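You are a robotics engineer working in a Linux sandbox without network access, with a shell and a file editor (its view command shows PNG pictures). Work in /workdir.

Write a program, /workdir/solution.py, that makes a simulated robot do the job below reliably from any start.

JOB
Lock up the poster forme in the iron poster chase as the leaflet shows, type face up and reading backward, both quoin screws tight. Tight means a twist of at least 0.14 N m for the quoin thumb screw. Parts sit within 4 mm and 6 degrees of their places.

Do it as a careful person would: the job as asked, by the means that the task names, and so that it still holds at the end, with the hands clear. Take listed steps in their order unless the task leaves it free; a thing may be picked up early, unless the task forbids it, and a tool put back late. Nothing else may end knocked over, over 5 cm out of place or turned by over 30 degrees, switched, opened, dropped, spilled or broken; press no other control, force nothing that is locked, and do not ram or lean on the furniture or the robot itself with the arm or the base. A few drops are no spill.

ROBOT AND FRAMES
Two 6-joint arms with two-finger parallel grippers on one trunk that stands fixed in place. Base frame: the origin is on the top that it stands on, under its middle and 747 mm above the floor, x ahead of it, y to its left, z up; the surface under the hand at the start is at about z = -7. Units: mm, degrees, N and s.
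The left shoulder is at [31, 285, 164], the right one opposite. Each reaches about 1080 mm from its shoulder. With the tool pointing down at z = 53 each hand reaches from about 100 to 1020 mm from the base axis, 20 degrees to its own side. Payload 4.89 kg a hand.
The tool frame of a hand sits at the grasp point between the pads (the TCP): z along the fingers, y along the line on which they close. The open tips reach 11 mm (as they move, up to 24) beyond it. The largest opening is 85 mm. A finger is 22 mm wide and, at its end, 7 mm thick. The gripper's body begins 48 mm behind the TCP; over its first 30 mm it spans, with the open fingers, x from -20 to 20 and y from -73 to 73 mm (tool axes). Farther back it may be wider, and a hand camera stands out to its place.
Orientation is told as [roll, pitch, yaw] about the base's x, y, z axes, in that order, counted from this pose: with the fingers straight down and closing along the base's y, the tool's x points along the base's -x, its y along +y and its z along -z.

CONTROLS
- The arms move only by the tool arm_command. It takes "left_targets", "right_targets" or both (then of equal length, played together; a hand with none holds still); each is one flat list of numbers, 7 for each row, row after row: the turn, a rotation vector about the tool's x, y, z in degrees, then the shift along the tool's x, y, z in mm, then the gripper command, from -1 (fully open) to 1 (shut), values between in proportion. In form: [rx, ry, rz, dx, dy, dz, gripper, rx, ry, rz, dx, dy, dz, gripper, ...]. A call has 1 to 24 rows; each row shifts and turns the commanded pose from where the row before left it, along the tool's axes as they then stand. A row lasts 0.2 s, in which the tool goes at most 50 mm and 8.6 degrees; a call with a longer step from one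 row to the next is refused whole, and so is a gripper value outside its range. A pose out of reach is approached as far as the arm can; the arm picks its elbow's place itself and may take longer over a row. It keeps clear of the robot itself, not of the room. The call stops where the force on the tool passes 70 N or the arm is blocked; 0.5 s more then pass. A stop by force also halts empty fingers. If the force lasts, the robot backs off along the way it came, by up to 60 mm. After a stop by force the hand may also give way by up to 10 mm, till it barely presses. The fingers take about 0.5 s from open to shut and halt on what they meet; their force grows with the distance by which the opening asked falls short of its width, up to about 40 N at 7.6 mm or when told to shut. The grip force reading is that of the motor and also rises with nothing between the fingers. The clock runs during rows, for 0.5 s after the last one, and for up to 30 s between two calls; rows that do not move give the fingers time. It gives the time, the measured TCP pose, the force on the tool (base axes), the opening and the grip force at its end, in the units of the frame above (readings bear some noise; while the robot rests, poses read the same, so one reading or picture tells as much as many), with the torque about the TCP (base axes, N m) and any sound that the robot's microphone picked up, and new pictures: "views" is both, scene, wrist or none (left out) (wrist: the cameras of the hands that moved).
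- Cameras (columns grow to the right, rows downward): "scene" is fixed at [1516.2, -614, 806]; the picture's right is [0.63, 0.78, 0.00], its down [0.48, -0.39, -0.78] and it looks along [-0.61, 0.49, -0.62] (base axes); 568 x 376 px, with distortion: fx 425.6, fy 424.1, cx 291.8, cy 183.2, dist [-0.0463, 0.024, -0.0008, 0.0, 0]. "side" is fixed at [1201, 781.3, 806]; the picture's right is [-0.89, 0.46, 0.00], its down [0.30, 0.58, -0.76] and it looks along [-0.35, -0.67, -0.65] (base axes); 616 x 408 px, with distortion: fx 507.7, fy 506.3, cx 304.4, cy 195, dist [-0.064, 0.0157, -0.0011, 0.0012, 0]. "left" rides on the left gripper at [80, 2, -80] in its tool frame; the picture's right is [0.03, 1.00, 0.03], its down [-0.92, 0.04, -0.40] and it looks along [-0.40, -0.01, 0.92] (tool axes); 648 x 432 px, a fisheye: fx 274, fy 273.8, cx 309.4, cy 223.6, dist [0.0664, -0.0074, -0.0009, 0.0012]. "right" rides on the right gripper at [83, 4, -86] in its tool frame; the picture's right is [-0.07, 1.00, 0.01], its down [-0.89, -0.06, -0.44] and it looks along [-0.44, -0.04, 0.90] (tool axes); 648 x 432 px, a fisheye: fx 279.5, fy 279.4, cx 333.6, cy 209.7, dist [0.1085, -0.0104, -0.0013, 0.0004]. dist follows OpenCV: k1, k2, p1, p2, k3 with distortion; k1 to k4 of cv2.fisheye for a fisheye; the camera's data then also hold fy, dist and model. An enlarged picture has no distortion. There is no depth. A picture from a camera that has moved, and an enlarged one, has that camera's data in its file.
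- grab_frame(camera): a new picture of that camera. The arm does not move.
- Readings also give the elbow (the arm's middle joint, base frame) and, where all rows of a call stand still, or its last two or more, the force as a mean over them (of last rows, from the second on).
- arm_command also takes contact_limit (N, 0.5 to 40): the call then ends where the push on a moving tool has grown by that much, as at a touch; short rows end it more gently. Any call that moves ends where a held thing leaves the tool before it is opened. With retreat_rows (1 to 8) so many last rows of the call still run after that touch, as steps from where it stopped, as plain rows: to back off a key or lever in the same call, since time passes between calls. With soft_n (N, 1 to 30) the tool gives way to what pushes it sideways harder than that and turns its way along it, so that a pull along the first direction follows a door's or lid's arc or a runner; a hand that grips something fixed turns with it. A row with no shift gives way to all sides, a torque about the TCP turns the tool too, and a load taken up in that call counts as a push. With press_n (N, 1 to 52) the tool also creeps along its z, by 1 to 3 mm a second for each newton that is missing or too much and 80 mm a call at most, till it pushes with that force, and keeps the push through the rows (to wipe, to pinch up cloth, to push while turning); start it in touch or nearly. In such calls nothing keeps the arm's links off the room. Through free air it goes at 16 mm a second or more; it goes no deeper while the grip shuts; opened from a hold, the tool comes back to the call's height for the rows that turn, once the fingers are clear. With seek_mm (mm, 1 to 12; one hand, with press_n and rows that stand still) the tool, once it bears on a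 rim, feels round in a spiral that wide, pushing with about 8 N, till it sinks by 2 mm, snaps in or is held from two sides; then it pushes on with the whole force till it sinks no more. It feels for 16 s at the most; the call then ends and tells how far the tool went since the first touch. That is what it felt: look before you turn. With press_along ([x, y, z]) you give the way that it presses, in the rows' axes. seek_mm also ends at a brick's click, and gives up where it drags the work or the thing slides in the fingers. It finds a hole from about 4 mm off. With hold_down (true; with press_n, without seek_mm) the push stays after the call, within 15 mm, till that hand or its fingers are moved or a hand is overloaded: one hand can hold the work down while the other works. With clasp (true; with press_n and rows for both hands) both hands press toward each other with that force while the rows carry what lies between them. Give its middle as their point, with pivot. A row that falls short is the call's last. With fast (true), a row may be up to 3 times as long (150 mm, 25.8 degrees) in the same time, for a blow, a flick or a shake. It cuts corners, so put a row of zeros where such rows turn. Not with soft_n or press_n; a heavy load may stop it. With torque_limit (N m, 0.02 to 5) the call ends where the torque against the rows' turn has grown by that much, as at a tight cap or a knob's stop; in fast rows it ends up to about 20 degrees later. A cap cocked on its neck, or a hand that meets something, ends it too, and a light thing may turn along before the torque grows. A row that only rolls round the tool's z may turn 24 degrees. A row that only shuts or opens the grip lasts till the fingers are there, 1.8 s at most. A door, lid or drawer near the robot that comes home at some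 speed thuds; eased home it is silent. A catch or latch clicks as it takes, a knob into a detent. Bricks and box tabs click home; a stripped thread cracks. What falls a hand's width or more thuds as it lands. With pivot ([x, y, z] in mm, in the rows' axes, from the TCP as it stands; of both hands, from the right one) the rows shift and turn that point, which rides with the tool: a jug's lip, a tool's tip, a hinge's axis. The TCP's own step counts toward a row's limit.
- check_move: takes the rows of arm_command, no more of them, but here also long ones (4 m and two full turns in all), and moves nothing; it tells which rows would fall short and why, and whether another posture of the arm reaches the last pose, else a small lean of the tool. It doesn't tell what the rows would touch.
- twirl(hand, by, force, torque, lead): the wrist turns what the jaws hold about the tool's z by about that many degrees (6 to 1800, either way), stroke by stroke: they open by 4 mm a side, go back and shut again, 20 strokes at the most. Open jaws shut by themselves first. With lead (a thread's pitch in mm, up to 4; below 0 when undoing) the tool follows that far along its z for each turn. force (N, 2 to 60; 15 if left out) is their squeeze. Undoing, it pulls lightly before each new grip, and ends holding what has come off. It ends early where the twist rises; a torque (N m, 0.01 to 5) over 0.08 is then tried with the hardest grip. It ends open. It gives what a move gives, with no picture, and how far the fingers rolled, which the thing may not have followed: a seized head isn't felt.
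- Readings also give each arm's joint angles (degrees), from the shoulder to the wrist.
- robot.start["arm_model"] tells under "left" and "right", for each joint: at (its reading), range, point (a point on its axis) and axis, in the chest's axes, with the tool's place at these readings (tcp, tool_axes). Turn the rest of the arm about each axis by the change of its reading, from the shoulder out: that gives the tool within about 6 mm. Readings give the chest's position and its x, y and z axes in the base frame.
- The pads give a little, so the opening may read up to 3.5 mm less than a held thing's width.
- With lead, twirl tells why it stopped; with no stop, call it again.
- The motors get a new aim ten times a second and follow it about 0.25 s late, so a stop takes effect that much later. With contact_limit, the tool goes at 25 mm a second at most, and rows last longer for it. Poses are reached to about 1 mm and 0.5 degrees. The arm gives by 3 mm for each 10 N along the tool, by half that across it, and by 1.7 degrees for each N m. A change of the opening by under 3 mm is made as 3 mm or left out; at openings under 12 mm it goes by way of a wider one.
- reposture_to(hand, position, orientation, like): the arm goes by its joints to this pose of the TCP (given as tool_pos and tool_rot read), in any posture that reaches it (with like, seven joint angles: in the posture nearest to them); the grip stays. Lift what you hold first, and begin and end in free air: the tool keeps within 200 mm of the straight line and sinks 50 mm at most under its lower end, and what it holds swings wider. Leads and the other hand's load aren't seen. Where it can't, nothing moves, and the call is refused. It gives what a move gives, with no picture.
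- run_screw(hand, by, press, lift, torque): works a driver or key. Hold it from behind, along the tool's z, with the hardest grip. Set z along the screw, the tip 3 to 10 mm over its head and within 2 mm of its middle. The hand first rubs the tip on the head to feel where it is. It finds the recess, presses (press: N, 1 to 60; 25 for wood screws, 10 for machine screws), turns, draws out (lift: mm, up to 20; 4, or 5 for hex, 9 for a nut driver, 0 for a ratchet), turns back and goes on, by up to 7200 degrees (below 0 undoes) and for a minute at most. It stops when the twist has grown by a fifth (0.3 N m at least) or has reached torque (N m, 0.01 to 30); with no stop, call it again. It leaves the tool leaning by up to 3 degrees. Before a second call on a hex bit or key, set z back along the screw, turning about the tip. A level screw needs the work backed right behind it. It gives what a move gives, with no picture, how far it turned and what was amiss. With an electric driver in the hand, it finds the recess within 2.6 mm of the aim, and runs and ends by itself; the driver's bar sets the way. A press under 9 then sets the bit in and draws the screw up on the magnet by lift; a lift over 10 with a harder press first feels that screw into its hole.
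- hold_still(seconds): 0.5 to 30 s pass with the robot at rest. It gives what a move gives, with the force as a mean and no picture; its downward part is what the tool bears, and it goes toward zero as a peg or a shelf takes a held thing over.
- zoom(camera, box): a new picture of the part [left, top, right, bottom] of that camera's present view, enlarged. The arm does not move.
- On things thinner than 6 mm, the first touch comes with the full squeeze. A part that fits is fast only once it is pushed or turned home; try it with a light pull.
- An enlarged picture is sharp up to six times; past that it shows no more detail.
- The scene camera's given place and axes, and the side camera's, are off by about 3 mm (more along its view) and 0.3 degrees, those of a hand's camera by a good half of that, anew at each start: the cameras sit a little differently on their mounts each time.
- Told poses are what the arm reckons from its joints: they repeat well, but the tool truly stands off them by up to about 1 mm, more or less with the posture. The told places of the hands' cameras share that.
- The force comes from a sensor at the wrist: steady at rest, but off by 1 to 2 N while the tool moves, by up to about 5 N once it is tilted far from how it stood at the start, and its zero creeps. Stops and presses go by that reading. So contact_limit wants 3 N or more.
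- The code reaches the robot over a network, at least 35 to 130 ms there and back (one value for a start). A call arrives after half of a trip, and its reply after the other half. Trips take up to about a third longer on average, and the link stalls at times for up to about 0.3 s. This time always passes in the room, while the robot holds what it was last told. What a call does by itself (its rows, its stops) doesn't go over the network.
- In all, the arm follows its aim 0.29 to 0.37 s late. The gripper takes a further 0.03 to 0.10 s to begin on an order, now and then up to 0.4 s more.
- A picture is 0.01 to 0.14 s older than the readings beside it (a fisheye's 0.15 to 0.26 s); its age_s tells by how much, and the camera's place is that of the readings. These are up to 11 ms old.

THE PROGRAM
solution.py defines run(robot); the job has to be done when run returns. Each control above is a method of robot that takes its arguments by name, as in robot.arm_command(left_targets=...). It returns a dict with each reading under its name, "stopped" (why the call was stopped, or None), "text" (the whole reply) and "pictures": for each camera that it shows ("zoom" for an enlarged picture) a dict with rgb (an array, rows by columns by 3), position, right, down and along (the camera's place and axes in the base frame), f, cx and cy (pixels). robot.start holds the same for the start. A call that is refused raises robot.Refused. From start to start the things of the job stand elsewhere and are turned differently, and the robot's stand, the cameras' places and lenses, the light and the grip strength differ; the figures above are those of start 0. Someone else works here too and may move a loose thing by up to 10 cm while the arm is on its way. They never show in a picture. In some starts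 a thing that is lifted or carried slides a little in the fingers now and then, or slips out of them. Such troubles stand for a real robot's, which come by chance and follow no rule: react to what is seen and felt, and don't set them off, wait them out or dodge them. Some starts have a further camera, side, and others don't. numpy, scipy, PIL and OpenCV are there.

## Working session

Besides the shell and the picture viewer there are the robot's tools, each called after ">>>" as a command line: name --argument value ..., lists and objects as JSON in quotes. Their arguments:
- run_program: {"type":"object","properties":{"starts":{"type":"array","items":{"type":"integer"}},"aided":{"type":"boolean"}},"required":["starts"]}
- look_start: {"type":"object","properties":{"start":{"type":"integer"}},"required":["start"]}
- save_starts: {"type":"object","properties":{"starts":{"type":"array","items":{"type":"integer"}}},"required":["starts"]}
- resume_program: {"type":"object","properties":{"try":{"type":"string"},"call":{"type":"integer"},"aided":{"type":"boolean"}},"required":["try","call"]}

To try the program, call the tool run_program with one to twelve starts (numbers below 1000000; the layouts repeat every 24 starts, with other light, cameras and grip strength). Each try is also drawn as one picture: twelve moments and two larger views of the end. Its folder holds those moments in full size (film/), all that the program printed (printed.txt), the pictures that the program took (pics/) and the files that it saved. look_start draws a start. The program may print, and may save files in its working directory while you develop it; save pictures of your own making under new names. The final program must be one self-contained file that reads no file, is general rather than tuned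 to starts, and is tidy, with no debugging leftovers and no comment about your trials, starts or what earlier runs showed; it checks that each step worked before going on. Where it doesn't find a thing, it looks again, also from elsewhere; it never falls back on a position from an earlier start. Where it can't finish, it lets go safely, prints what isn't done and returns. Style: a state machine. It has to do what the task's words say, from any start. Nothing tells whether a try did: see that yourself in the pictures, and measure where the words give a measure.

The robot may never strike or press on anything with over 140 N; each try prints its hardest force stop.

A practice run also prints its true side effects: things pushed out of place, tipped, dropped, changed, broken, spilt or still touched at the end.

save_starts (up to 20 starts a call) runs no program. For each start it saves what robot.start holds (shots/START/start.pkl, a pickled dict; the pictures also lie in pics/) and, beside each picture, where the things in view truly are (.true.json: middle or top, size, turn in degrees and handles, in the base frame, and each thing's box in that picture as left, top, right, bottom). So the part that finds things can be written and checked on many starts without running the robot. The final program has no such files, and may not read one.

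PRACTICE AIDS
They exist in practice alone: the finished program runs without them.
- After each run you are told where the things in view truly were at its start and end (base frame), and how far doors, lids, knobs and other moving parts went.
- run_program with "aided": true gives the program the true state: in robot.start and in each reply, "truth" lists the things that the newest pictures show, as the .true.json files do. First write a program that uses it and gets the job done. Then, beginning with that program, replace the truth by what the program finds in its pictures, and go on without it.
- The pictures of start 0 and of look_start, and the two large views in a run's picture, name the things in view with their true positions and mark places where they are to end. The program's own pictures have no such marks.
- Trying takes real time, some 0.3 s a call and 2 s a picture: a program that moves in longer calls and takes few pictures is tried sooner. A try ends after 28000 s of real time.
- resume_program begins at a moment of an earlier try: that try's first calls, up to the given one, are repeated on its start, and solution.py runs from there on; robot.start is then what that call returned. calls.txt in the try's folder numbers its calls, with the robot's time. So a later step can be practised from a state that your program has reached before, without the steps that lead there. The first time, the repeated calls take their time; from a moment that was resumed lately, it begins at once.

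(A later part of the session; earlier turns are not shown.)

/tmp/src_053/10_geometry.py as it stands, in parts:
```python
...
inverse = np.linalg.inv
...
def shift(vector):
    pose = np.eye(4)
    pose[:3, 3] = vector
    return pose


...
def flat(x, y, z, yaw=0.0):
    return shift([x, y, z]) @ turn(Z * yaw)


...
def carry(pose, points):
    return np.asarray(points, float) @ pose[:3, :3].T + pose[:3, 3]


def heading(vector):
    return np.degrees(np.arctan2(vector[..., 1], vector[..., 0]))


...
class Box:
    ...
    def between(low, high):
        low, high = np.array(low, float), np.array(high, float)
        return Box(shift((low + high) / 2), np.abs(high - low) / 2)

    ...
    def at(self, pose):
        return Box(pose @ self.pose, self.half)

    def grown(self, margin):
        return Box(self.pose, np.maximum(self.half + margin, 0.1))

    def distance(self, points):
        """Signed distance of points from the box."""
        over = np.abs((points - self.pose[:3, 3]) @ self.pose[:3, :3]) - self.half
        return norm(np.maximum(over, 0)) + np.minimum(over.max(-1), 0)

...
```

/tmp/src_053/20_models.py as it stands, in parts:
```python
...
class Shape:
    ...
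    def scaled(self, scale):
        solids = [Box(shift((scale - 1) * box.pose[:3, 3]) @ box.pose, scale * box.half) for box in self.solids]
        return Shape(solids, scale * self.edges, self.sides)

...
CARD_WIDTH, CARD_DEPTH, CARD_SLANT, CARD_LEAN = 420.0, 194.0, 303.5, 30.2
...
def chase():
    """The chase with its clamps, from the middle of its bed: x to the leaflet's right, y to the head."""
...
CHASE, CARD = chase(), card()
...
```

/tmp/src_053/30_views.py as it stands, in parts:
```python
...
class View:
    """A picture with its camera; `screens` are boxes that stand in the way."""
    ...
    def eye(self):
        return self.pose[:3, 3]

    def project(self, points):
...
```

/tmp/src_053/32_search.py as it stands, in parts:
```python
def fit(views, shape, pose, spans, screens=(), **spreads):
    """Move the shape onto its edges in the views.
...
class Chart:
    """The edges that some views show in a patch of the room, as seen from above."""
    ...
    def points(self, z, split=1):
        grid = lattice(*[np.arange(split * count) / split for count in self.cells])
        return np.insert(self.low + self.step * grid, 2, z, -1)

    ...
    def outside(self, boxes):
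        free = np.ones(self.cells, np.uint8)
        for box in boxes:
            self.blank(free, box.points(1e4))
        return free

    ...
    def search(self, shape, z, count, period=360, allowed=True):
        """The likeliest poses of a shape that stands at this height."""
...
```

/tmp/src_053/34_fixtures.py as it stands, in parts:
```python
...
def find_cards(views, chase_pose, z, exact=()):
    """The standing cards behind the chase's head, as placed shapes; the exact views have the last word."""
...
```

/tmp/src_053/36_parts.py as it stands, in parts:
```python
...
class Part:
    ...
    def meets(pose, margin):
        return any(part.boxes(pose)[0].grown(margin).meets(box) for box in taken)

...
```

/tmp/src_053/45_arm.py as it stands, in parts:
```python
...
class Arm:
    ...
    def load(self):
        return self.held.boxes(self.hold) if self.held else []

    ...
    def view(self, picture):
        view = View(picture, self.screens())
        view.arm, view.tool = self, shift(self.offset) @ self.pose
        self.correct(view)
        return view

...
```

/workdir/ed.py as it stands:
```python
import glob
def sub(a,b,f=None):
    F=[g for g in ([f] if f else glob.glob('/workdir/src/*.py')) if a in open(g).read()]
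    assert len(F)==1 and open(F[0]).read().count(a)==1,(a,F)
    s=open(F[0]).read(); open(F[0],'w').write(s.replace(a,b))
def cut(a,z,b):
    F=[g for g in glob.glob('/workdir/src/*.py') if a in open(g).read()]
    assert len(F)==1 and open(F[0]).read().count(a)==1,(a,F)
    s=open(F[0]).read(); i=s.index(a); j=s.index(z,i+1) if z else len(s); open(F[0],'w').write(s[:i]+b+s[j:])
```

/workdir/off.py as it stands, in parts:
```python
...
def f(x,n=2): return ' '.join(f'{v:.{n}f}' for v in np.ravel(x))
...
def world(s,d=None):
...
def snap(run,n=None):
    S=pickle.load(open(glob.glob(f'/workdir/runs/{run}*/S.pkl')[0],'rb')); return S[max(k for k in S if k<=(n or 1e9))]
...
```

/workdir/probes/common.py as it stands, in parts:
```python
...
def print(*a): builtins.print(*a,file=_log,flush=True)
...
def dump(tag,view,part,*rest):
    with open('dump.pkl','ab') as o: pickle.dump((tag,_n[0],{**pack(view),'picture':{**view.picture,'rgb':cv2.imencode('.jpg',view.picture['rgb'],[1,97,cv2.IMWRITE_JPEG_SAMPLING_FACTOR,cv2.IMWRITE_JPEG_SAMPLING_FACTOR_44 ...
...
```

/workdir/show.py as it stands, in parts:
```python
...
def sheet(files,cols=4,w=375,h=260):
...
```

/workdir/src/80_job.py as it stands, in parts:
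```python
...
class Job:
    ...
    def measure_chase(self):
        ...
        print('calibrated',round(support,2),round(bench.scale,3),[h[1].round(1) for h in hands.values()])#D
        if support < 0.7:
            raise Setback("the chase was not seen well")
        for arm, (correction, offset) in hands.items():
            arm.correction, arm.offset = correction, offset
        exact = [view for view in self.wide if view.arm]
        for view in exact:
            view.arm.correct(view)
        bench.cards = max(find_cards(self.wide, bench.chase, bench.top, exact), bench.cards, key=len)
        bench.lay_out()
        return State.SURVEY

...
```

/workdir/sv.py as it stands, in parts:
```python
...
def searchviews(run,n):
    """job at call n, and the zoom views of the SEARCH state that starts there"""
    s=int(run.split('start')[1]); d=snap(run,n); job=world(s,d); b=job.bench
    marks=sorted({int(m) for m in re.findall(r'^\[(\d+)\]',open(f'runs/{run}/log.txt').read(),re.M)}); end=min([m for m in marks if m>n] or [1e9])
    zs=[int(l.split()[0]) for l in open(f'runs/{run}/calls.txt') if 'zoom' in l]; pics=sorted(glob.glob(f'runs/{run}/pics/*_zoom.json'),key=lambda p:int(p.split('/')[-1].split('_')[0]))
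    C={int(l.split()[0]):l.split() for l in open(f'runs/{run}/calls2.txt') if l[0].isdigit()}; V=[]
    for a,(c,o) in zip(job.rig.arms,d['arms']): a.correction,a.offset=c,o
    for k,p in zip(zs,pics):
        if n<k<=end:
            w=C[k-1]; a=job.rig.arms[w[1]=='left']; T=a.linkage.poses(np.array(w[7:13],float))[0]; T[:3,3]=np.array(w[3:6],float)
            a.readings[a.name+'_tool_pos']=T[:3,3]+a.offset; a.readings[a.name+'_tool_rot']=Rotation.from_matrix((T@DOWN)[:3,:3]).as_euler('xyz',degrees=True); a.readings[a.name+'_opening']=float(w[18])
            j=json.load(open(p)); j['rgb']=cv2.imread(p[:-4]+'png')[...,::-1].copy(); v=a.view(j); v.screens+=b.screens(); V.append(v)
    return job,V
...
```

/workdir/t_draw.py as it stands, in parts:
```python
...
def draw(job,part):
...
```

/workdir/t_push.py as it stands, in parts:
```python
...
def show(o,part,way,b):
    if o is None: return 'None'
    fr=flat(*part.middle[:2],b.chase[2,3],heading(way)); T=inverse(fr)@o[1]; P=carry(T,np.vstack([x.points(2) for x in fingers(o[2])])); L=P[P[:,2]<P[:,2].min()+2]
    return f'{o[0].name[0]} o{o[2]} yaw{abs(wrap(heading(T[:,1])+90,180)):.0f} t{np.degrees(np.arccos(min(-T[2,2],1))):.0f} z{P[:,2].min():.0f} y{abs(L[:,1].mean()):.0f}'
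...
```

>>> run_program --starts '[351]'

```text
start 351: the program ran to its end; ended at 710 s after 304 calls; force stops 0; side effects: none; picture: runs/054_start351/film.png
truly, at the start (base frame, mm): poster letter p middle [874.0, -364.0, 9.0], turned 130.0 degrees; poster letter r middle [666.0, -331.0, 9.0], turned -155.0 degrees; poster letter i middle [703.0, -466.0, 9.0], turned 160.0 degrees; poster letter n middle [704.0, -248.0, 9.0], turned -164.0 degrees; poster letter t middle [884.0, -442.0, 9.0], turned 75.0 degrees; poster letter s middle [641.0, -250.0, 9.0], turned 95.0 degrees; poster letter a middle [928.0, -105.0, 9.0], turned -156.0 degrees; poster letter l middle [905.0, -252.0, 9.0], turned 146.0 degrees; poster letter e middle [829.0, -259.0, 9.0], turned -79.0 degrees; beech furniture stick middle [962.0, 66.0, 6.0], turned 154.0 degrees; beech furniture stick middle [708.0, 138.0, 6.0], turned 70.0 degrees; brass rule middle [855.0, 427.0, 9.0], turned -138.0 degrees; red side stick middle [610.0, 166.0, 6.0], turned 97.0 degrees; steel quoin middle [834.0, 249.0, 10.0], turned -150.0 degrees; steel quoin middle [784.0, -566.0, 10.0], turned 154.0 degrees; quoin thumb screw middle [615.0, 332.0, 11.0], turned 68.0 degrees
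truly, at the end (base frame, mm): poster letter p middle [874.0, -364.0, 9.0], turned 130.0 degrees; poster letter r middle [666.0, -331.0, 9.0], turned -155.0 degrees; poster letter i middle [703.0, -466.0, 9.0], turned 160.0 degrees; poster letter n middle [744.0, -123.0, 26.0], turned -72.0 degrees; poster letter t middle [678.0, -150.0, 21.0], turned 93.0 degrees; poster letter s middle [641.0, -250.0, 9.0], turned 95.0 degrees; poster letter a middle [868.0, -217.0, 9.0], turned -120.0 degrees; poster letter l middle [905.0, -252.0, 9.0], turned 146.0 degrees; poster letter e middle [831.0, -261.0, 9.0], turned -77.0 degrees; beech furniture stick middle [896.0, -38.0, 6.0], turned 123.0 degrees; beech furniture stick middle [643.0, -97.0, 17.0], turned 93.0 degrees; brass rule middle [901.0, 301.0, 9.0], turned 164.0 degrees; red side stick middle [610.0, 166.0, 6.0], turned 97.0 degrees; steel quoin middle [834.0, 249.0, 10.0], turned -150.0 degrees; steel quoin middle [784.0, -566.0, 10.0], turned 154.0 degrees; quoin thumb screw middle [615.0, 332.0, 11.0], turned 68.0 degrees
EXC Exception('enough')
```

View /workdir/v/a.png

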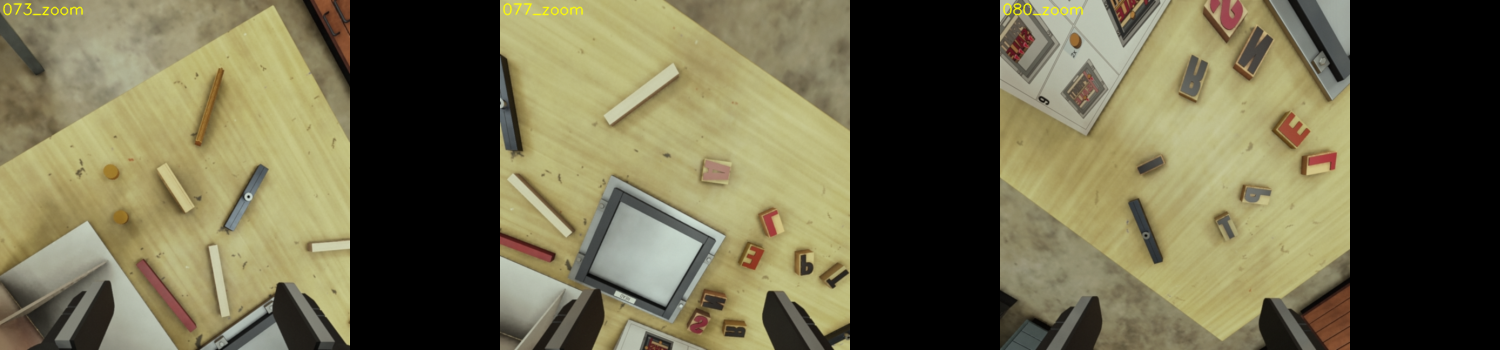

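```bash
cd /workdir && grep -v "  hold\|  grip\|lowered\|slid\|lead" runs/054_start351/log.txt | cut -c1-130 | head -70; cat > t.py <<'E'
from sv import *
S=pickle.load(open('runs/054_start351/S.pkl','rb'))
for k in sorted(S):
    if any(p is not None for _,p in S[k]['parts']):
        print(k)
        for kind,p in S[k]['parts']: print(kind,None if p is None else f([*p[:3,3],heading(p[:,0]),p[2,2]],0))
        break
E
python t.py
```

```text
[0] GET_BEARINGS None t 0.0
chase 0.87 0.88 0.87 0.84
card 0.789 0.962 0.0 0.0 239.6 314.9 -11.8
card 0.800 0.956 0.0 0.0 -234.2 140.9 -11.8
[8] LOOK_BACK None t 5.6
beside right 0 -2.0
beside left 76 8.0
[14] MEASURE_CHASE None t 22.3
bed right 9.8 [-0.4 -0.5 -0.2] 9.1
bed left 10.0 [-0.7  0.   0.5] 9.1
calibrated 0.94 0.978 [array([-0.3, -0. ,  0. ]), array([0.3, 0. , 0.2])]
card 0.728 0.959 0.0 -0.3 239.0 321.7 -11.7
card 0.597 0.997 0.8 1.7 -421.4 353.1 -11.7
[55] SURVEY None t 112.2
missing []
[65] PLAN beech stick t 136.1
  beech stick right 16 0 in
  see beech stick 0.82 moved 0.4 0.3 -0.3 at 231.8 -77.7
  see beech stick 0.67 moved 0.1 -0.4 -0.0 at 0.3 -16.6
[90] PUSH beech stick t 193.4
  pushed True open 50 18.6 17.9 F 1.9 -0.5 -0.8
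  see beech stick 0.77 moved 0.7 -0.1 0.2 at 0.2 -0.7
[100] RAKE T t 211.8
  beech stick left -293 0 rake
  see beech stick 0.85 moved 0.5 -0.5 0.1 at 146.2 -201.3
[111] RAKE None t 242.8
  swept rule left beech stick 73 144 err -0.8 -0.3 0.3 to 933 330 -164
[124] SEARCH rule t 268.1
  see quoin 0.84 moved 0.7 -0.9 0.1 at -134.7 -238.8
  found 902 335 -2 0 1.00
[131] RAKE None t 283.0
  swept rule left beech stick 25 48 err 0.5 -0.5 0.3 to 906 298 -7
[144] SEARCH rule t 310.1
  see quoin 0.89 moved -0.4 0.0 -0.1 at -134.3 -238.8
  found 901 301 -2 164 1.00
[150] RAKE None t 319.5
  swept A left beech stick 96 144 err -1.3 -0.1 0.1 to 867 -215 -121
[163] SEARCH A t 343.5
  see P 0.73 moved 0.1 -0.9 -0.5 at -332.9 -184.1
  see E 0.74 moved 0.1 -0.7 0.1 at -119.6 -83.6
  see L 0.69 moved -0.0 -0.9 -0.0 at -147.9 -160.7
  found 868 -217 -2 -120 1.00
[170] RAKE None t 359.9
[179] PLAN T t 385.1
  T right 410 16 stage
  see T 0.80 moved 0.1 0.2 0.0 at -301.7 -190.7
[201] PLAN T t 422.2
  T right 55 9 in
  see T 0.73 moved 0.1 0.3 0.0 at -109.3 -67.7
  see T 0.78 moved 0.6 -0.2 0.1 at 0.8 -15.8
[225] PUSH T t 455.4
  pushed True open 0 17.9 17.8 F 0.4 0.8 0.0
  see T 0.75 moved -0.3 -0.8 -0.1 at 0.0 0.4
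[235] PLAN N t 477.4
  N right 376 11 stage
  see N -0.76 moved -1.5 0.1 2.5 at -128.9 -18.7
Setback: the letter N is not where it was.
[239] RECOVER N t 488.2
[240] SEARCH N t 490.3
  see R 0.82 moved -0.1 -0.9 -0.1 at -258.9 22.0
  see E 0.72 moved 0.1 0.1 -0.7 at -119.5 -83.7
  see A 0.82 moved 0.0 -0.1 0.2 at -146.6 -125.1
  see S 0.75 moved 0.0 -0.7 -0.6 at -203.7 103.7
  found 706 -310 -2 -163 1.00
[246] PLAN N t 496.4
  N right 374 16 stage
  see N 0.77 moved 0.7 0.6 -0.1 at -192.0 -20.3
  !! 259 heard: thud stopped in row 11 (right hand): the held thing left the tool; the commanded pose is now the measured one
Setback: the letter N has slipped out of the jaws.
[259] RECOVER N t 520.9
65
beech stick 708 139 -2 70 1
T 884 -441 -2 76 1
N 704 -247 -2 -163 1
I 704 -466 -2 160 1
R 666 -330 -2 -155 1
P 874 -363 -2 130 1
rule 855 428 -2 -138 1
E 829 -259 -2 -79 1
L 905 -251 -2 146 1
A 927 -104 -2 -156 1
S 641 -249 -2 96 1
beech stick 962 67 -2 -26 1
side stick 609 166 -2 97 1
quoin 785 -566 -2 154 1
quoin 833 249 -2 -150 1
screw 641 408 -2 0 1
screw 615 332 -2 0 1
block 714 327 15 93 0
```

```bash
cd /workdir && cat src/34_fixtures.py; grep -c leant runs/054_start351/calls2.txt; for d in runs/04[2-9]* runs/05[14]*; do [ -f $d/log.txt ] && awk -v d=$d '/^calibrated/{c=1} /^card/{ if(c){b=b" | "$2" "$3" "$4" "$5" "$6" "$7; xb[nb++]=$6; yb[nb-1]=$7; if($2<0.66)low=1} else {a=a" | "$2" "$3" "$6" "$7; xa[na++]=$6; ya[na-1]=$7}} END{bad=0; for(i=0;i<nb;i++){m=1e9; for(j=0;j<na;j++){e=sqrt((xb[i]-xa[j])^2+(yb[i]-ya[j])^2); if(e<m)m=e}; if(m>14)bad=1}; if(bad||low||nb!=2||na!=2) print d,a," => ",b}' $d/log.txt; done | cut -c6-220
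```

```text
# ----------------------------------------------------------------------------
# Finding the chase and the tall things round it
# ----------------------------------------------------------------------------
SCALES = np.arange(0.88, 1.13, 0.03)


def find_chase(view, low, high, z, step):
    """The pose, scale and support of the chase in one view; its white label tells which wall is the head."""
    def best_fit(guesses):
        spans = dict(x=1.7 * step, y=1.7 * step, rz=step, scale=0.02)
        fits = [(scale, *fit([view], CHASE.scaled(scale), pose, spans)) for pose, scale in guesses]
        scale, pose, growth, support = max(fits, key=last, default=(1.0, np.eye(4), 1.0, 0.0))
        return pose, scale * growth, support

    chart = Chart([view], low, high, step)
    guesses = [(pose, scale) for scale in SCALES for pose in chart.search(CHASE.scaled(scale), z, 2, 180)]
    found, size, _ = best_fit(guesses)
    labels = [size * (Box.standing(40, 8, LOW, LOW).points(2) + Y * (depth + WALL) / 2) for depth in INSIDE[::-1]]
    ways = [found @ turn(Z * spin) for spin in range(0, 360, 90)]
    whiteness = [view.colours(view.project(carry(way, label))).mean() for way, label in zip(ways, 2 * labels)]
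    heads = [way for way, white in zip(ways, whiteness) if white > sorted(whiteness)[-2] + 35]
    return best_fit(itertools.product(heads, SCALES))


def calibrate(views, pose, scale, offsets):
    """Fit the chase, at the height that was felt, and the hands' cameras to each other.

    Returns the pose, the scale and the support, and for each arm its camera's
    correction and how far its told poses lie off.
    """
    arms = list(dict.fromkeys(view.arm for view in views))
    lenses = {view.arm: shift(carry(inverse(view.tool), view.eye)) for view in views}
    pose, growth, _ = fit(views, CHASE.scaled(scale), pose, dict(x=6, y=6, rz=1, scale=0.05))
    state = pose, scale * growth, {arm: (np.eye(4), offsets[arm]) for arm in arms}

    def changed(numbers):
        hands = {arm: (lenses[arm] @ shift(own[:3]) @ turn(own[3:6]) @ inverse(lenses[arm]) @ state[2][arm][0],
                       state[2][arm][1] + [*own[6:], 0]) for arm, own in zip(arms, numbers[4:].reshape(-1, 8))}
        return state[0] @ flat(*numbers[:2], 0, numbers[2]), state[1] * (1 + numbers[3]), hands

    def trace(numbers):
        moved, size, hands = changed(numbers)
        return [carry(view.tool @ inverse(view.tool @ hands[view.arm][0]) @ shift(hands[view.arm][1]) @ moved,
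                      size * CHASE.points[mask]) for view, mask in zip(views, seen)]

    shape = CHASE.scaled(state[1]).at(pose)
    seen = [view.sees(shape.points, [box.grown(-0.5) for box in shape.solids]) for view in views]
    spreads = [5, 5, 1, 0.05] + [0.5, 0.5, 0.8, 0.1, 0.1, 0.1, 0.2, 0.2] * len(arms)
    for coarse in (6, 3, 1.5, 1):
        numbers, support = align(views, trace, [shape.tangents[mask] for mask in seen], [], spreads, coarse)
        state = changed(numbers)
    return state[0], state[1], support.mean(), state[2]


def find_cards(views, chase_pose, z, exact=()):
    """The standing cards behind the chase's head, as placed shapes; the exact views have the last word."""
    region = Box.between([-520, 80, -100], [520, 460, 100]).at(chase_pose)
    corners = region.grown(240).points(1e4)
    chart, cards = Chart(views, corners.min(0), corners.max(0), 8), []

    def refined(pose, scale, play, witnesses=views):
        spans = dict(x=play, y=1.5 * play, rz=play / 6, scale=0.012)
        pose, growth, support = fit(witnesses, CARD.scaled(scale), pose, spans, [one.solids[0] for one in cards])
        return pose, scale * growth, support

    def judged(pose, scale):
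        """The cameras disagree a little, so each view bears the card out by itself."""
        pose, scale, _ = refined(pose, scale, 3)
        screens, spans = [one.solids[0] for one in cards], dict(x=2, y=2, z=2, rz=0.3)
        return pose, scale, np.mean([fit([view], CARD.scaled(scale), pose, spans, screens)[2] for view in views])

    while len(cards) < 2:
        feet = [CHASE.solids[-1].at(chase_pose), *(one.solids[1] for one in cards)]
        feet = [foot.grown([-15, -15, 3]) for foot in feet]
        allowed = (region.distance(chart.points(z)) < 0) & chart.outside([foot.grown(30) for foot in feet])
        tries = [refined(pose, scale, 10) for scale in np.arange(0.9, 1.11, 0.025)
                 for pose in chart.search(CARD.scaled(scale), z, 6, allowed=allowed)
                 if not any(CARD.solids[1].grown([-25, -25, 0]).at(pose).meets(foot) for foot in feet)]
        tries = [judged(*refined(pose, scale, 4)[:2]) for pose, scale, _ in sorted(tries, key=last)[-10:]]
        pose, scale, support = max(tries, key=last, default=(None, None, 0.0))
        if support < 0.48:
            break
        was=pose#D
        for play in (6, 4, 2) if exact else ():
            pose, scale, _ = refined(pose, scale, play, exact)
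        print('card',f([support,scale],3),f((pose-was)[:2,3]),f(carry(inverse(chase_pose),pose[:3,3])))#D
        cards.append(CARD.scaled(scale).at(pose))
    return cards


def find_frames(view, shoulder, z):
    """Points on the tops of the etching press's green frames, as far as they stand just ahead of a shoulder."""
    points = Chart([view], shoulder + [40, -240, 0], shoulder + 240, 2).points(z)
    red, green, blue = np.moveaxis(np.log(cv2.blur(view.colours(view.project(points)), (3, 3)) + 20), -1, 0)
    tops = cv2.morphologyEx(np.uint8((green > red + 0.25) & (green > blue + 0.02)), cv2.MORPH_OPEN, np.ones((4, 4)))
    points = points[::3, ::3][tops[::3, ::3] > 0]
    return points[norm(points - shoulder) < 240]


0
043_start246  | 0.746 1.039 245.3 318.8 | 0.751 1.045 -229.3 123.9  =>   | 0.780 1.056 -0.5 -1.6 -241.9 133.0 | 0.736 1.054 -2.7 -6.2 236.9 331.1
043_start268  | 0.651 1.021 240.0 325.9 | 0.651 1.020 239.5 325.8 | 0.641 1.020 245.4 311.7 | 0.720 1.037 -251.1 135.3  =>   | 0.736 1.038 -0.6 -0.7 238.2 329.3 | 0.759 1.036 -0.1 -2.1 -252.3 141.5
045_start270  | 0.563 1.037 236.4 324.4 | 0.586 1.005 -242.6 150.5  =>   | 0.645 1.057 1.4 -4.4 -241.5 133.0 | 0.685 1.058 -6.4 3.3 238.7 331.4
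046_start279  | 0.844 0.964 229.7 310.3 | 0.785 0.963 -243.8 136.5 | 0.844 0.965 229.8 310.4 | 0.806 0.966 -243.2 136.1 | 0.843 0.964 243.8 319.9 | 0.774 0.972 -227.5 144.1  =>  
046_start280  | 0.846 0.939 -260.9 144.8 | 0.787 0.943 244.0 306.0  =>   | 0.872 0.941 -0.2 0.9 238.7 319.8 | 0.873 0.943 -0.1 1.8 -267.3 156.2
047_start111  | 0.878 0.953 245.7 323.2 | 0.869 0.958 -226.8 150.1  =>  
047_start255  | 0.834 0.963 236.3 320.3 | 0.823 0.957 -236.2 145.1  =>  
047_start264  | 0.779 1.037 -234.3 143.8 | 0.837 1.035 238.1 333.7  =>  
047_start273  | 0.840 1.023 237.5 331.2 | 0.821 1.026 -238.0 140.0  =>  
047_start274  | 0.750 0.943 -274.4 130.0 | 0.728 0.948 237.9 320.9  =>  
047_start276  | 0.868 1.014 -245.6 150.5 | 0.801 1.005 242.0 325.8  =>  
047_start279  | 0.844 0.964 229.7 310.3 | 0.785 0.963 -243.8 136.5  =>  
047_start285  | 0.819 1.040 240.3 332.0 | 0.712 1.040 -228.0 139.1  =>  
048_start279  | 0.844 0.964 229.7 310.3 | 0.785 0.964 -243.7 136.5  =>   | 0.848 0.952 -1.1 -1.1 -231.4 149.4 | 0.858 0.955 0.8 0.1 239.4 321.9
048_start294  | 0.599 1.041 -242.0 119.6 | 0.618 1.038 233.9 312.1  =>   | 0.732 1.056 -0.5 -2.0 -239.9 134.3 | 0.712 1.059 -8.4 8.8 241.9 331.6
048_start302  | 0.625 1.060 -220.4 130.9 | 0.607 1.056 245.8 325.6  =>   | 0.628 1.067 -0.6 -2.0 -223.4 130.5 | 0.658 1.063 -0.6 -0.2 237.0 332.8
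049_start279  | 0.847 0.965 229.8 310.2 | 0.820 0.967 -243.2 136.3  =>   | 0.853 0.952 -0.4 -0.8 -232.1 149.7 | 0.858 0.955 0.8 0.1 238.6 322.3
049_start299  | 0.619 0.981 -261.5 146.4 | 0.628 1.015 234.3 310.9  =>   | 0.741 1.036 0.1 0.6 -260.9 138.4 | 0.753 1.035 -6.0 6.1 238.7 329.3
051_start314  | 0.671 0.959 -218.1 150.3 | 0.703 0.935 240.3 327.5  =>   | 0.737 0.961 -0.0 -0.2 238.3 321.8 | 0.759 0.963 -0.1 -0.7 -228.0 138.2
051_start315  | 0.794 0.969 254.0 322.7 | 0.725 0.956 -220.8 155.1  =>   | 0.798 0.971 0.2 0.3 237.1 323.5 | 0.611 0.975 2.7 16.2 -223.6 148.2
051_start318  | 0.745 1.053 -236.4 130.1 | 0.759 1.043 245.2 317.6  =>   | 0.815 1.058 -0.4 -3.9 -240.9 133.9 | 0.839 1.057 -0.7 -1.7 240.6 331.6
054_start351  | 0.789 0.962 239.6 314.9 | 0.800 0.956 -234.2 140.9  =>   | 0.728 0.959 0.0 -0.3 239.0 321.7 | 0.597 0.997 0.8 1.7 -421.4 353.1
```

```bash
cd /workdir && cat > wide.py <<'E'
from sv import *
def wide(run,like=None):
    like=like or run; s=int(run.split('start')[1]); d=snap(like); job=world(s,d); V=[]
    P=[p for p in sorted(glob.glob(f'runs/{run}/pics/00[1-8]_*.json'))]
    C=[l.split() for l in open(f'runs/{like}/calls2.txt') if l[0].isdigit()]
    for a,(c,o) in zip(job.rig.arms,d['arms']): a.correction,a.offset=c,o
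    for p in P:
        j=json.load(open(p)); j['rgb']=cv2.imread(p[:-4]+'png')[...,::-1].copy(); cam=p[:-5].split('_')[-1]
        if cam in('left','right'):
            w=[c for c in C if c[1]==cam and int(c[0])<=8][-1]; a=job.rig.arms[cam=='left']
            a.readings[cam+'_tool_pos']=np.array(w[3:6],float); a.readings[cam+'_tool_rot']=[0,0,0]; a.readings[cam+'_opening']=85.2
            V.append(a.view(j))
        else: V.append(View(j))
    return job,V
E
cat > t.py <<'E'
from wide import *
ims=[]
for run in ('053_start351','054_start351'):
    job,V=wide(run,'054_start351'); b=job.bench; t=time.time()
    cards=find_cards(V,b.chase,b.top,[v for v in V if v.arm]); print(time.time()-t)
    ims+=[draw(v,[(c,np.eye(4)) for c in cards],1) for v in V]
show.sheet(ims,4,375,260)
E
OMP_NUM_THREADS=1 python t.py
```

```text
card 0.730 0.959 0.04 -0.29 238.95 321.70 -11.74
card 0.586 0.999 1.11 3.60 -421.53 353.40 -11.74
4.4768385887146
card 0.728 0.959 0.04 -0.28 238.95 321.69 -11.74
card 0.596 0.998 0.80 1.61 -421.43 353.17 -11.74
4.379582643508911
```

View /workdir/v/a.png

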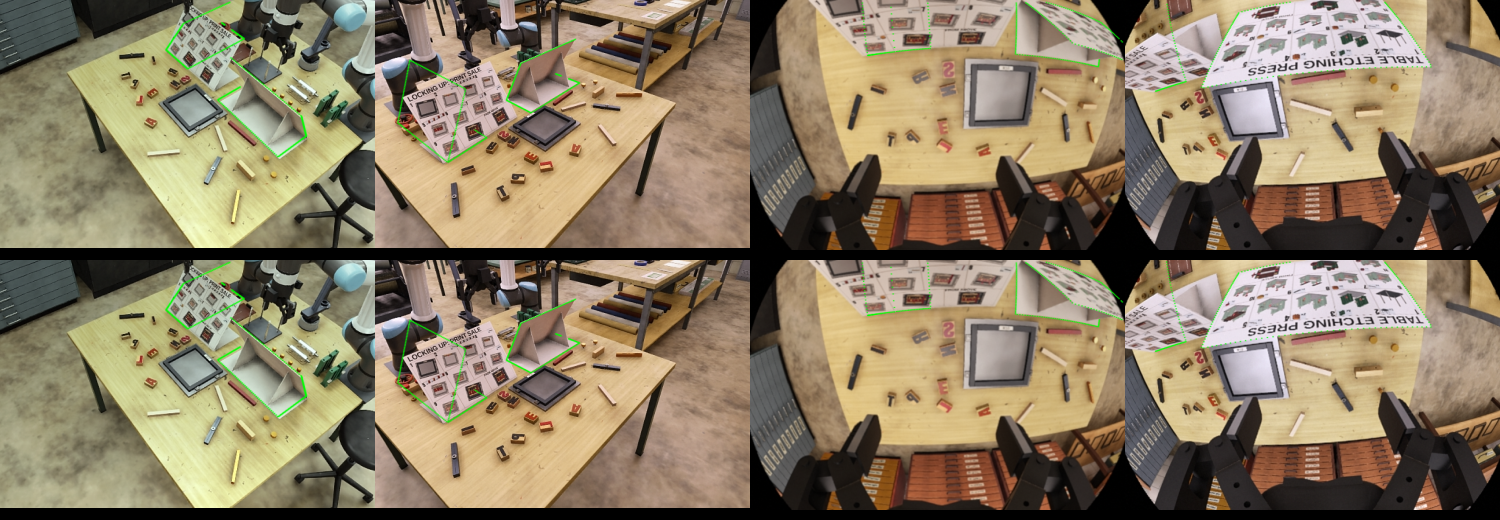

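```bash
cd /workdir && cat > t.py <<'E'
from wide import *
job,V=wide('054_start351'); b=job.bench; z=b.top; chase_pose=b.chase
S=pickle.load(open('runs/049_start327/S.pkl','rb'))
cards=find_cards(V,b.chase,b.top,[v for v in V if v.arm])[:1]; views=V
def refined(pose, scale, play, witnesses=views):
    spans = dict(x=play, y=1.5 * play, rz=play / 6, scale=0.012)
    pose, growth, support = fit(witnesses, CARD.scaled(scale), pose, spans, [one.solids[0] for one in cards])
    return pose, scale * growth, support
def judged(pose, scale):
    pose, scale, s = refined(pose, scale, 3)
    screens, spans = [one.solids[0] for one in cards], dict(x=2, y=2, z=2, rz=0.3)
    return pose, scale, s,[fit([view], CARD.scaled(scale), pose, spans, screens)[2] for view in views]
region = Box.between([-520, 80, -100], [520, 460, 100]).at(chase_pose)
corners = region.grown(240).points(1e4); chart=Chart(views, corners.min(0), corners.max(0), 8)
feet = [CHASE.solids[-1].at(chase_pose), *(one.solids[1] for one in cards)]
feet = [foot.grown([-15, -15, 3]) for foot in feet]
allowed = (region.distance(chart.points(z)) < 0) & chart.outside([foot.grown(30) for foot in feet])
T=[]
for scale in np.arange(0.9, 1.11, 0.025):
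    for k,pose in enumerate(chart.search(CARD.scaled(scale), z, 6, allowed=allowed)):
        m=[CARD.solids[1].grown([-25, -25, 0]).at(pose).meets(foot) for foot in feet]
        p,s,u=refined(pose,scale,10); T.append((u,k,scale,m,p,s))
for u,k,scale,m,p,s in sorted(T,key=first,reverse=True)[:16]:
    p,s,su,per=judged(*refined(p,s,4)[:2]); q=inverse(chase_pose)@p
    print(f(u),k,f(scale),m,f([*q[:2,3],heading(q[:,0])],0),f(s,3),f(su),'|',f(per),f(np.mean(per)))
E
OMP_NUM_THREADS=1 python t.py
```

```text
card 0.728 0.959 0.04 -0.28 238.95 321.69 -11.74
card 0.596 0.998 0.80 1.61 -421.43 353.17 -11.74
0.62 5 0.98 [False, False] -437 340 2 0.940 0.61 | 0.63 0.54 0.66 0.48 0.58
0.61 0 0.93 [False, False] -437 340 2 0.939 0.60 | 0.63 0.54 0.66 0.48 0.58
0.60 1 0.95 [False, False] -437 340 2 0.940 0.61 | 0.64 0.54 0.66 0.48 0.58
0.58 3 1.03 [False, False] -423 354 2 1.004 0.58 | 0.67 0.48 0.67 0.56 0.60
0.57 0 0.95 [False, False] -216 149 92 0.950 0.57 | 0.86 0.45 0.41 0.55 0.57
0.57 2 0.90 [False, False] -436 340 2 0.939 0.60 | 0.63 0.55 0.68 0.47 0.58
0.57 1 1.00 [False, False] -425 355 1 1.005 0.59 | 0.66 0.46 0.64 0.58 0.58
0.55 3 0.93 [False, False] -216 150 92 0.949 0.56 | 0.86 0.45 0.41 0.55 0.57
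0.52 0 0.90 [False, False] -214 154 94 0.915 0.52 | 0.63 0.50 0.52 0.52 0.54
0.51 2 0.95 [False, False] -145 152 92 0.950 0.51 | 0.64 0.49 0.41 0.53 0.52
0.51 3 1.05 [False, True] -110 318 0 1.051 0.49 | 0.56 0.44 0.27 0.66 0.48
0.49 1 0.93 [False, False] -138 152 92 0.920 0.49 | 0.64 0.47 0.47 0.33 0.48
0.49 1 0.98 [False, False] -124 360 -179 0.995 0.50 | 0.53 0.49 0.71 0.28 0.50
0.47 5 1.03 [False, True] -93 312 3 1.047 0.46 | 0.47 0.49 0.24 0.59 0.45
0.47 2 1.10 [True, True] -99 153 -2 1.136 0.48 | 0.52 0.50 0.26 0.55 0.46
0.46 2 1.08 [True, True] -101 140 -1 1.075 0.47 | 0.60 0.54 0.27 0.42 0.46
```

```bash
cd /workdir && sed -i '/^T=\[\]/,$d' t.py && cat >> t.py <<'E'
ims=[]
for x in (-250,-242,-234,-226,-218):
  for sc in (.94,.96,.98):
    p,s,su,per=judged(*refined(*refined(chase_pose@flat(x,147,-11.74,92),sc,6)[:2],4)[:2]); q=inverse(chase_pose)@p
    print(x,f(sc),f([*q[:2,3],heading(q[:,0])],1),f(s,3),f(su),'|',f(per),f(np.mean(per)))
    if (x,sc) in((-234,.96),(-218,.96)):
        for v in V:
            uv=v.project(CARD.scaled(s).at(p).points); c=np.clip((uv.min(0)+uv.max(0))/2,0,v.size); h=np.ptp(np.clip(uv,0,v.size),axis=0).max()/2+10; k=185/h
            ims.append(cv2.getRectSubPix(draw(v,[(CARD.scaled(s),p)],k),(374,300),tuple(map(float,c*k))))
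show.sheet(ims,4,374,300)
E
OMP_NUM_THREADS=1 python t.py
```

```text
card 0.728 0.959 0.04 -0.28 238.95 321.69 -11.74
card 0.596 0.998 0.80 1.61 -421.43 353.17 -11.74
-250 0.94 -232.2 148.2 91.7 0.956 0.65 | 0.85 0.80 0.75 0.82 0.80
-250 0.96 -232.2 148.2 91.7 0.956 0.65 | 0.85 0.80 0.75 0.82 0.80
-250 0.98 -232.3 148.2 91.6 0.957 0.64 | 0.85 0.81 0.75 0.81 0.80
-242 0.94 -232.2 148.2 91.7 0.956 0.65 | 0.85 0.81 0.75 0.82 0.80
-242 0.96 -232.2 148.2 91.7 0.956 0.65 | 0.85 0.81 0.75 0.82 0.80
-242 0.98 -232.2 148.2 91.7 0.956 0.65 | 0.85 0.81 0.75 0.82 0.80
-234 0.94 -232.2 148.2 91.7 0.956 0.65 | 0.85 0.81 0.75 0.82 0.80
-234 0.96 -232.2 148.2 91.7 0.956 0.65 | 0.85 0.81 0.75 0.82 0.80
-234 0.98 -224.3 148.8 91.7 0.995 0.53 | 0.60 0.65 0.58 0.37 0.55
-226 0.94 -232.2 148.2 91.7 0.956 0.65 | 0.85 0.81 0.75 0.82 0.80
-226 0.96 -232.2 148.2 91.7 0.956 0.65 | 0.85 0.81 0.75 0.82 0.80
-226 0.98 -224.3 148.8 91.7 0.995 0.54 | 0.60 0.65 0.58 0.37 0.55
-218 0.94 -215.7 149.5 91.7 0.949 0.57 | 0.86 0.45 0.41 0.55 0.57
-218 0.96 -215.7 149.5 91.7 0.949 0.57 | 0.86 0.45 0.41 0.55 0.57
-218 0.98 -224.3 148.8 91.7 0.995 0.54 | 0.60 0.65 0.58 0.37 0.55
```

View /workdir/v/a.png

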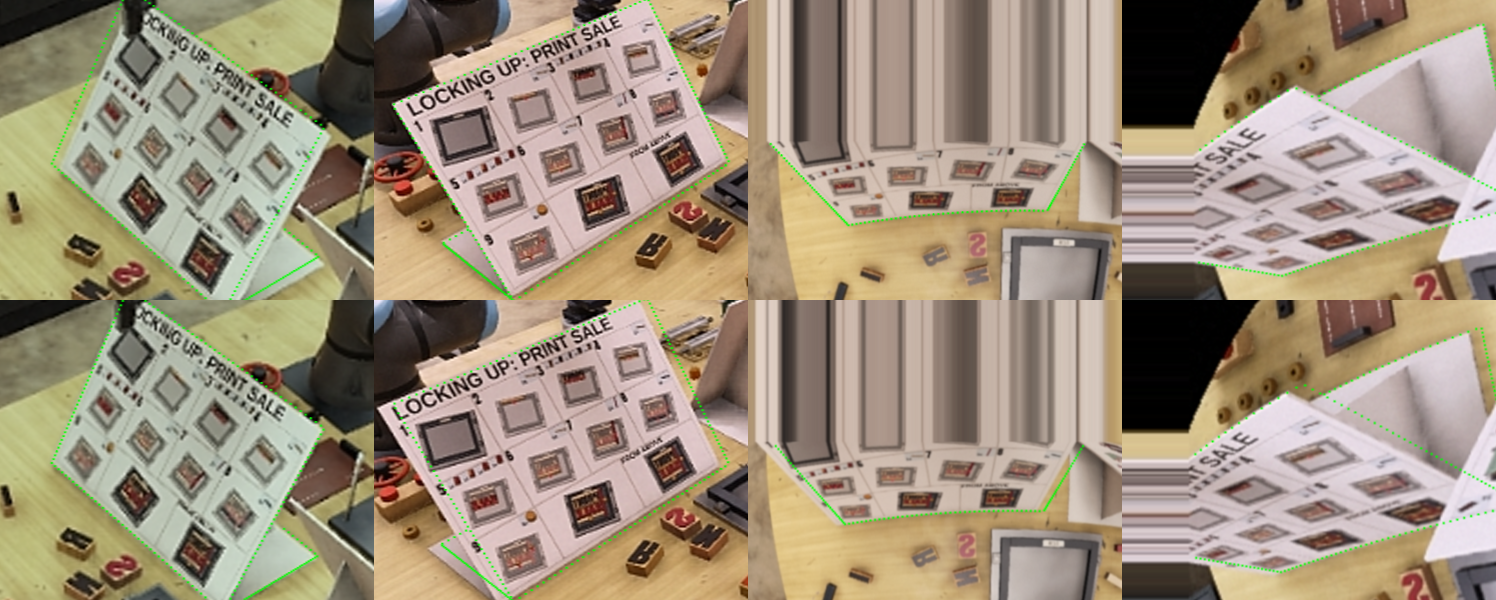

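```bash
cd /workdir && cat > e.py <<'E'
from ed import *
sub('''def find_cards(views, chase_pose, z, exact=()):
    """The standing cards behind the chase's head, as placed shapes; the exact views have the last word."""
''','''def find_cards(views, chase_pose, z, exact=(), known=()):
    """The standing cards behind the chase's head, as placed shapes; the exact views have the last word.

    Cards that are roughly known already compete with what the search turns up.
    """
''')
sub('''    chart, cards = Chart(views, corners.min(0), corners.max(0), 8), []
''','''    chart, cards = Chart(views, corners.min(0), corners.max(0), 8), []
    seeds = [(flat(*carry(foot.pose, -foot.half * X)[:2], z, heading(foot.pose[:, 0])), 2 * foot.half[1] / CARD_WIDTH)
             for foot in (one.solids[1] for one in known)]
''')
cut('''        tries = [refined(pose, scale, 10) for scale in np.arange(0.9''','''        pose, scale, support = max(tries, key=last, default=(None''','''        guesses = [(pose, scale) for scale in np.arange(0.9, 1.11, 0.025)
                   for pose in chart.search(CARD.scaled(scale), z, 6, allowed=allowed)]
        tries = [refined(pose, scale, 10) for pose, scale in (*guesses, *seeds)
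                 if not any(CARD.solids[1].grown([-25, -25, 0]).at(pose).meets(foot) for foot in feet)]
        tries = [judged(*refined(pose @ shift(Y * aside), scale, 4 + abs(aside) / 6)[:2])
                 for pose, scale, _ in sorted(tries, key=last)[-10:] for aside in (0, -18, 18)]
''')
sub('''find_cards(self.wide, bench.chase, bench.top, exact), bench.cards''','''find_cards(self.wide, bench.chase, bench.top, exact, bench.cards), bench.cards''')
E
python e.py && cat > t.py <<'E'
from wide import *
import io,contextlib
from multiprocessing import Pool
cv2.setNumThreads(1)
def one(run):
    try:
        job,V=wide(run); b=job.bench
        L=[l.split() for l in open(f'runs/{run}/log.txt') if l.startswith('card ')][-2:]
        old=sorted([[float(l[i]) for i in (5,6,1,2)] for l in L]); o=io.StringIO(); t=time.time()
        with contextlib.redirect_stdout(o): find_cards(V,b.chase,b.top,[v for v in V if v.arm])
        new=sorted([[float(l.split()[i]) for i in (5,6,1,2)] for l in o.getvalue().splitlines()])
        return run,len(V),old,new,time.time()-t
    except Exception as e: return run,0,[],[],repr(e)
R=[os.path.basename(g) for g in sorted(glob.glob('runs/04[345689]*')+glob.glob('runs/05[14]*')) if os.path.exists(g+'/S.pkl')]
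with Pool(2) as P: O=P.map(one,R,1)
pickle.dump(O,open('/tmp/cards_new.pkl','wb'))
print(len(O),np.mean([o[4] for o in O if o[1]]))
for run,n,old,new,t in O:
    if len(new)!=2 or len(old)!=2 or np.abs(np.array(old)-new)[:,:2].max()>2.5 or min(c[2] for c in new)<.68: print(run,n,old,new,t if not n else '')
E
OMP_NUM_THREADS=1 OPENBLAS_NUM_THREADS=1 timeout 570 python t.py
```

```text
83 6.2458611367696735
043_start245 4 [[-197.1, 138.6, 0.676, 0.955], [237.5, 322.0, 0.769, 0.955]] [[-197.11, 138.57, 0.676, 0.955], [237.45, 321.98, 0.769, 0.955]] 
045_start270 4 [[-241.5, 133.0, 0.645, 1.057], [238.7, 331.4, 0.685, 1.058]] [[-241.48, 132.98, 0.672, 1.057], [238.74, 331.36, 0.687, 1.058]] 
048_start302 4 [[-223.4, 130.5, 0.628, 1.067], [237.0, 332.8, 0.658, 1.063]] [[-223.42, 130.52, 0.629, 1.067], [237.05, 332.85, 0.658, 1.063]] 
051_start315 4 [[-223.6, 148.2, 0.611, 0.975], [237.1, 323.5, 0.798, 0.971]] [[-223.6, 148.22, 0.614, 0.975], [237.14, 323.47, 0.798, 0.971]] 
054_start351 4 [[-421.4, 353.1, 0.597, 0.997], [239.0, 321.7, 0.728, 0.959]] [[-232.36, 148.17, 0.804, 0.957], [238.95, 321.69, 0.78, 0.959]] 
```

```bash
cd /workdir && cat > t.py <<'E'
from wide import *
ims=[]
for run in ('051_start315','048_start302','054_start351'):
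    job,V=wide(run); b=job.bench; ex=[v for v in V if v.arm]
    first_=find_cards(V,b.chase@shift(Z*-6),b.top-6); print('second')
    cards=find_cards(V,b.chase,b.top,ex,first_); print()
    ims+=[draw(v,[(c,np.eye(4)) for c in cards],1) for v in V]
show.sheet(ims,4,375,260)
E
OMP_NUM_THREADS=1 python t.py
```

```text
card 0.684 0.957 0.00 0.00 237.58 323.44 -11.81
card 0.643 0.922 0.00 0.00 -233.86 157.41 -11.81
second
card 0.798 0.971 0.18 0.22 237.14 323.47 -11.81
card 0.614 0.975 2.64 16.18 -223.60 148.22 -11.81

card 0.609 1.062 0.00 0.00 -219.13 131.33 -11.89
card 0.657 1.074 0.00 0.00 238.53 333.43 -11.89
second
card 0.629 1.067 -0.57 -2.04 -223.42 130.52 -11.89
card 0.658 1.063 -0.55 -0.20 237.05 332.85 -11.89

card 0.772 0.969 0.00 0.00 243.30 322.75 -11.74
card 0.765 0.962 0.00 0.00 -231.90 147.47 -11.74
second
card 0.780 0.959 -0.01 -0.38 238.95 321.69 -11.74
card 0.804 0.957 0.03 -0.13 -232.36 148.17 -11.74
```

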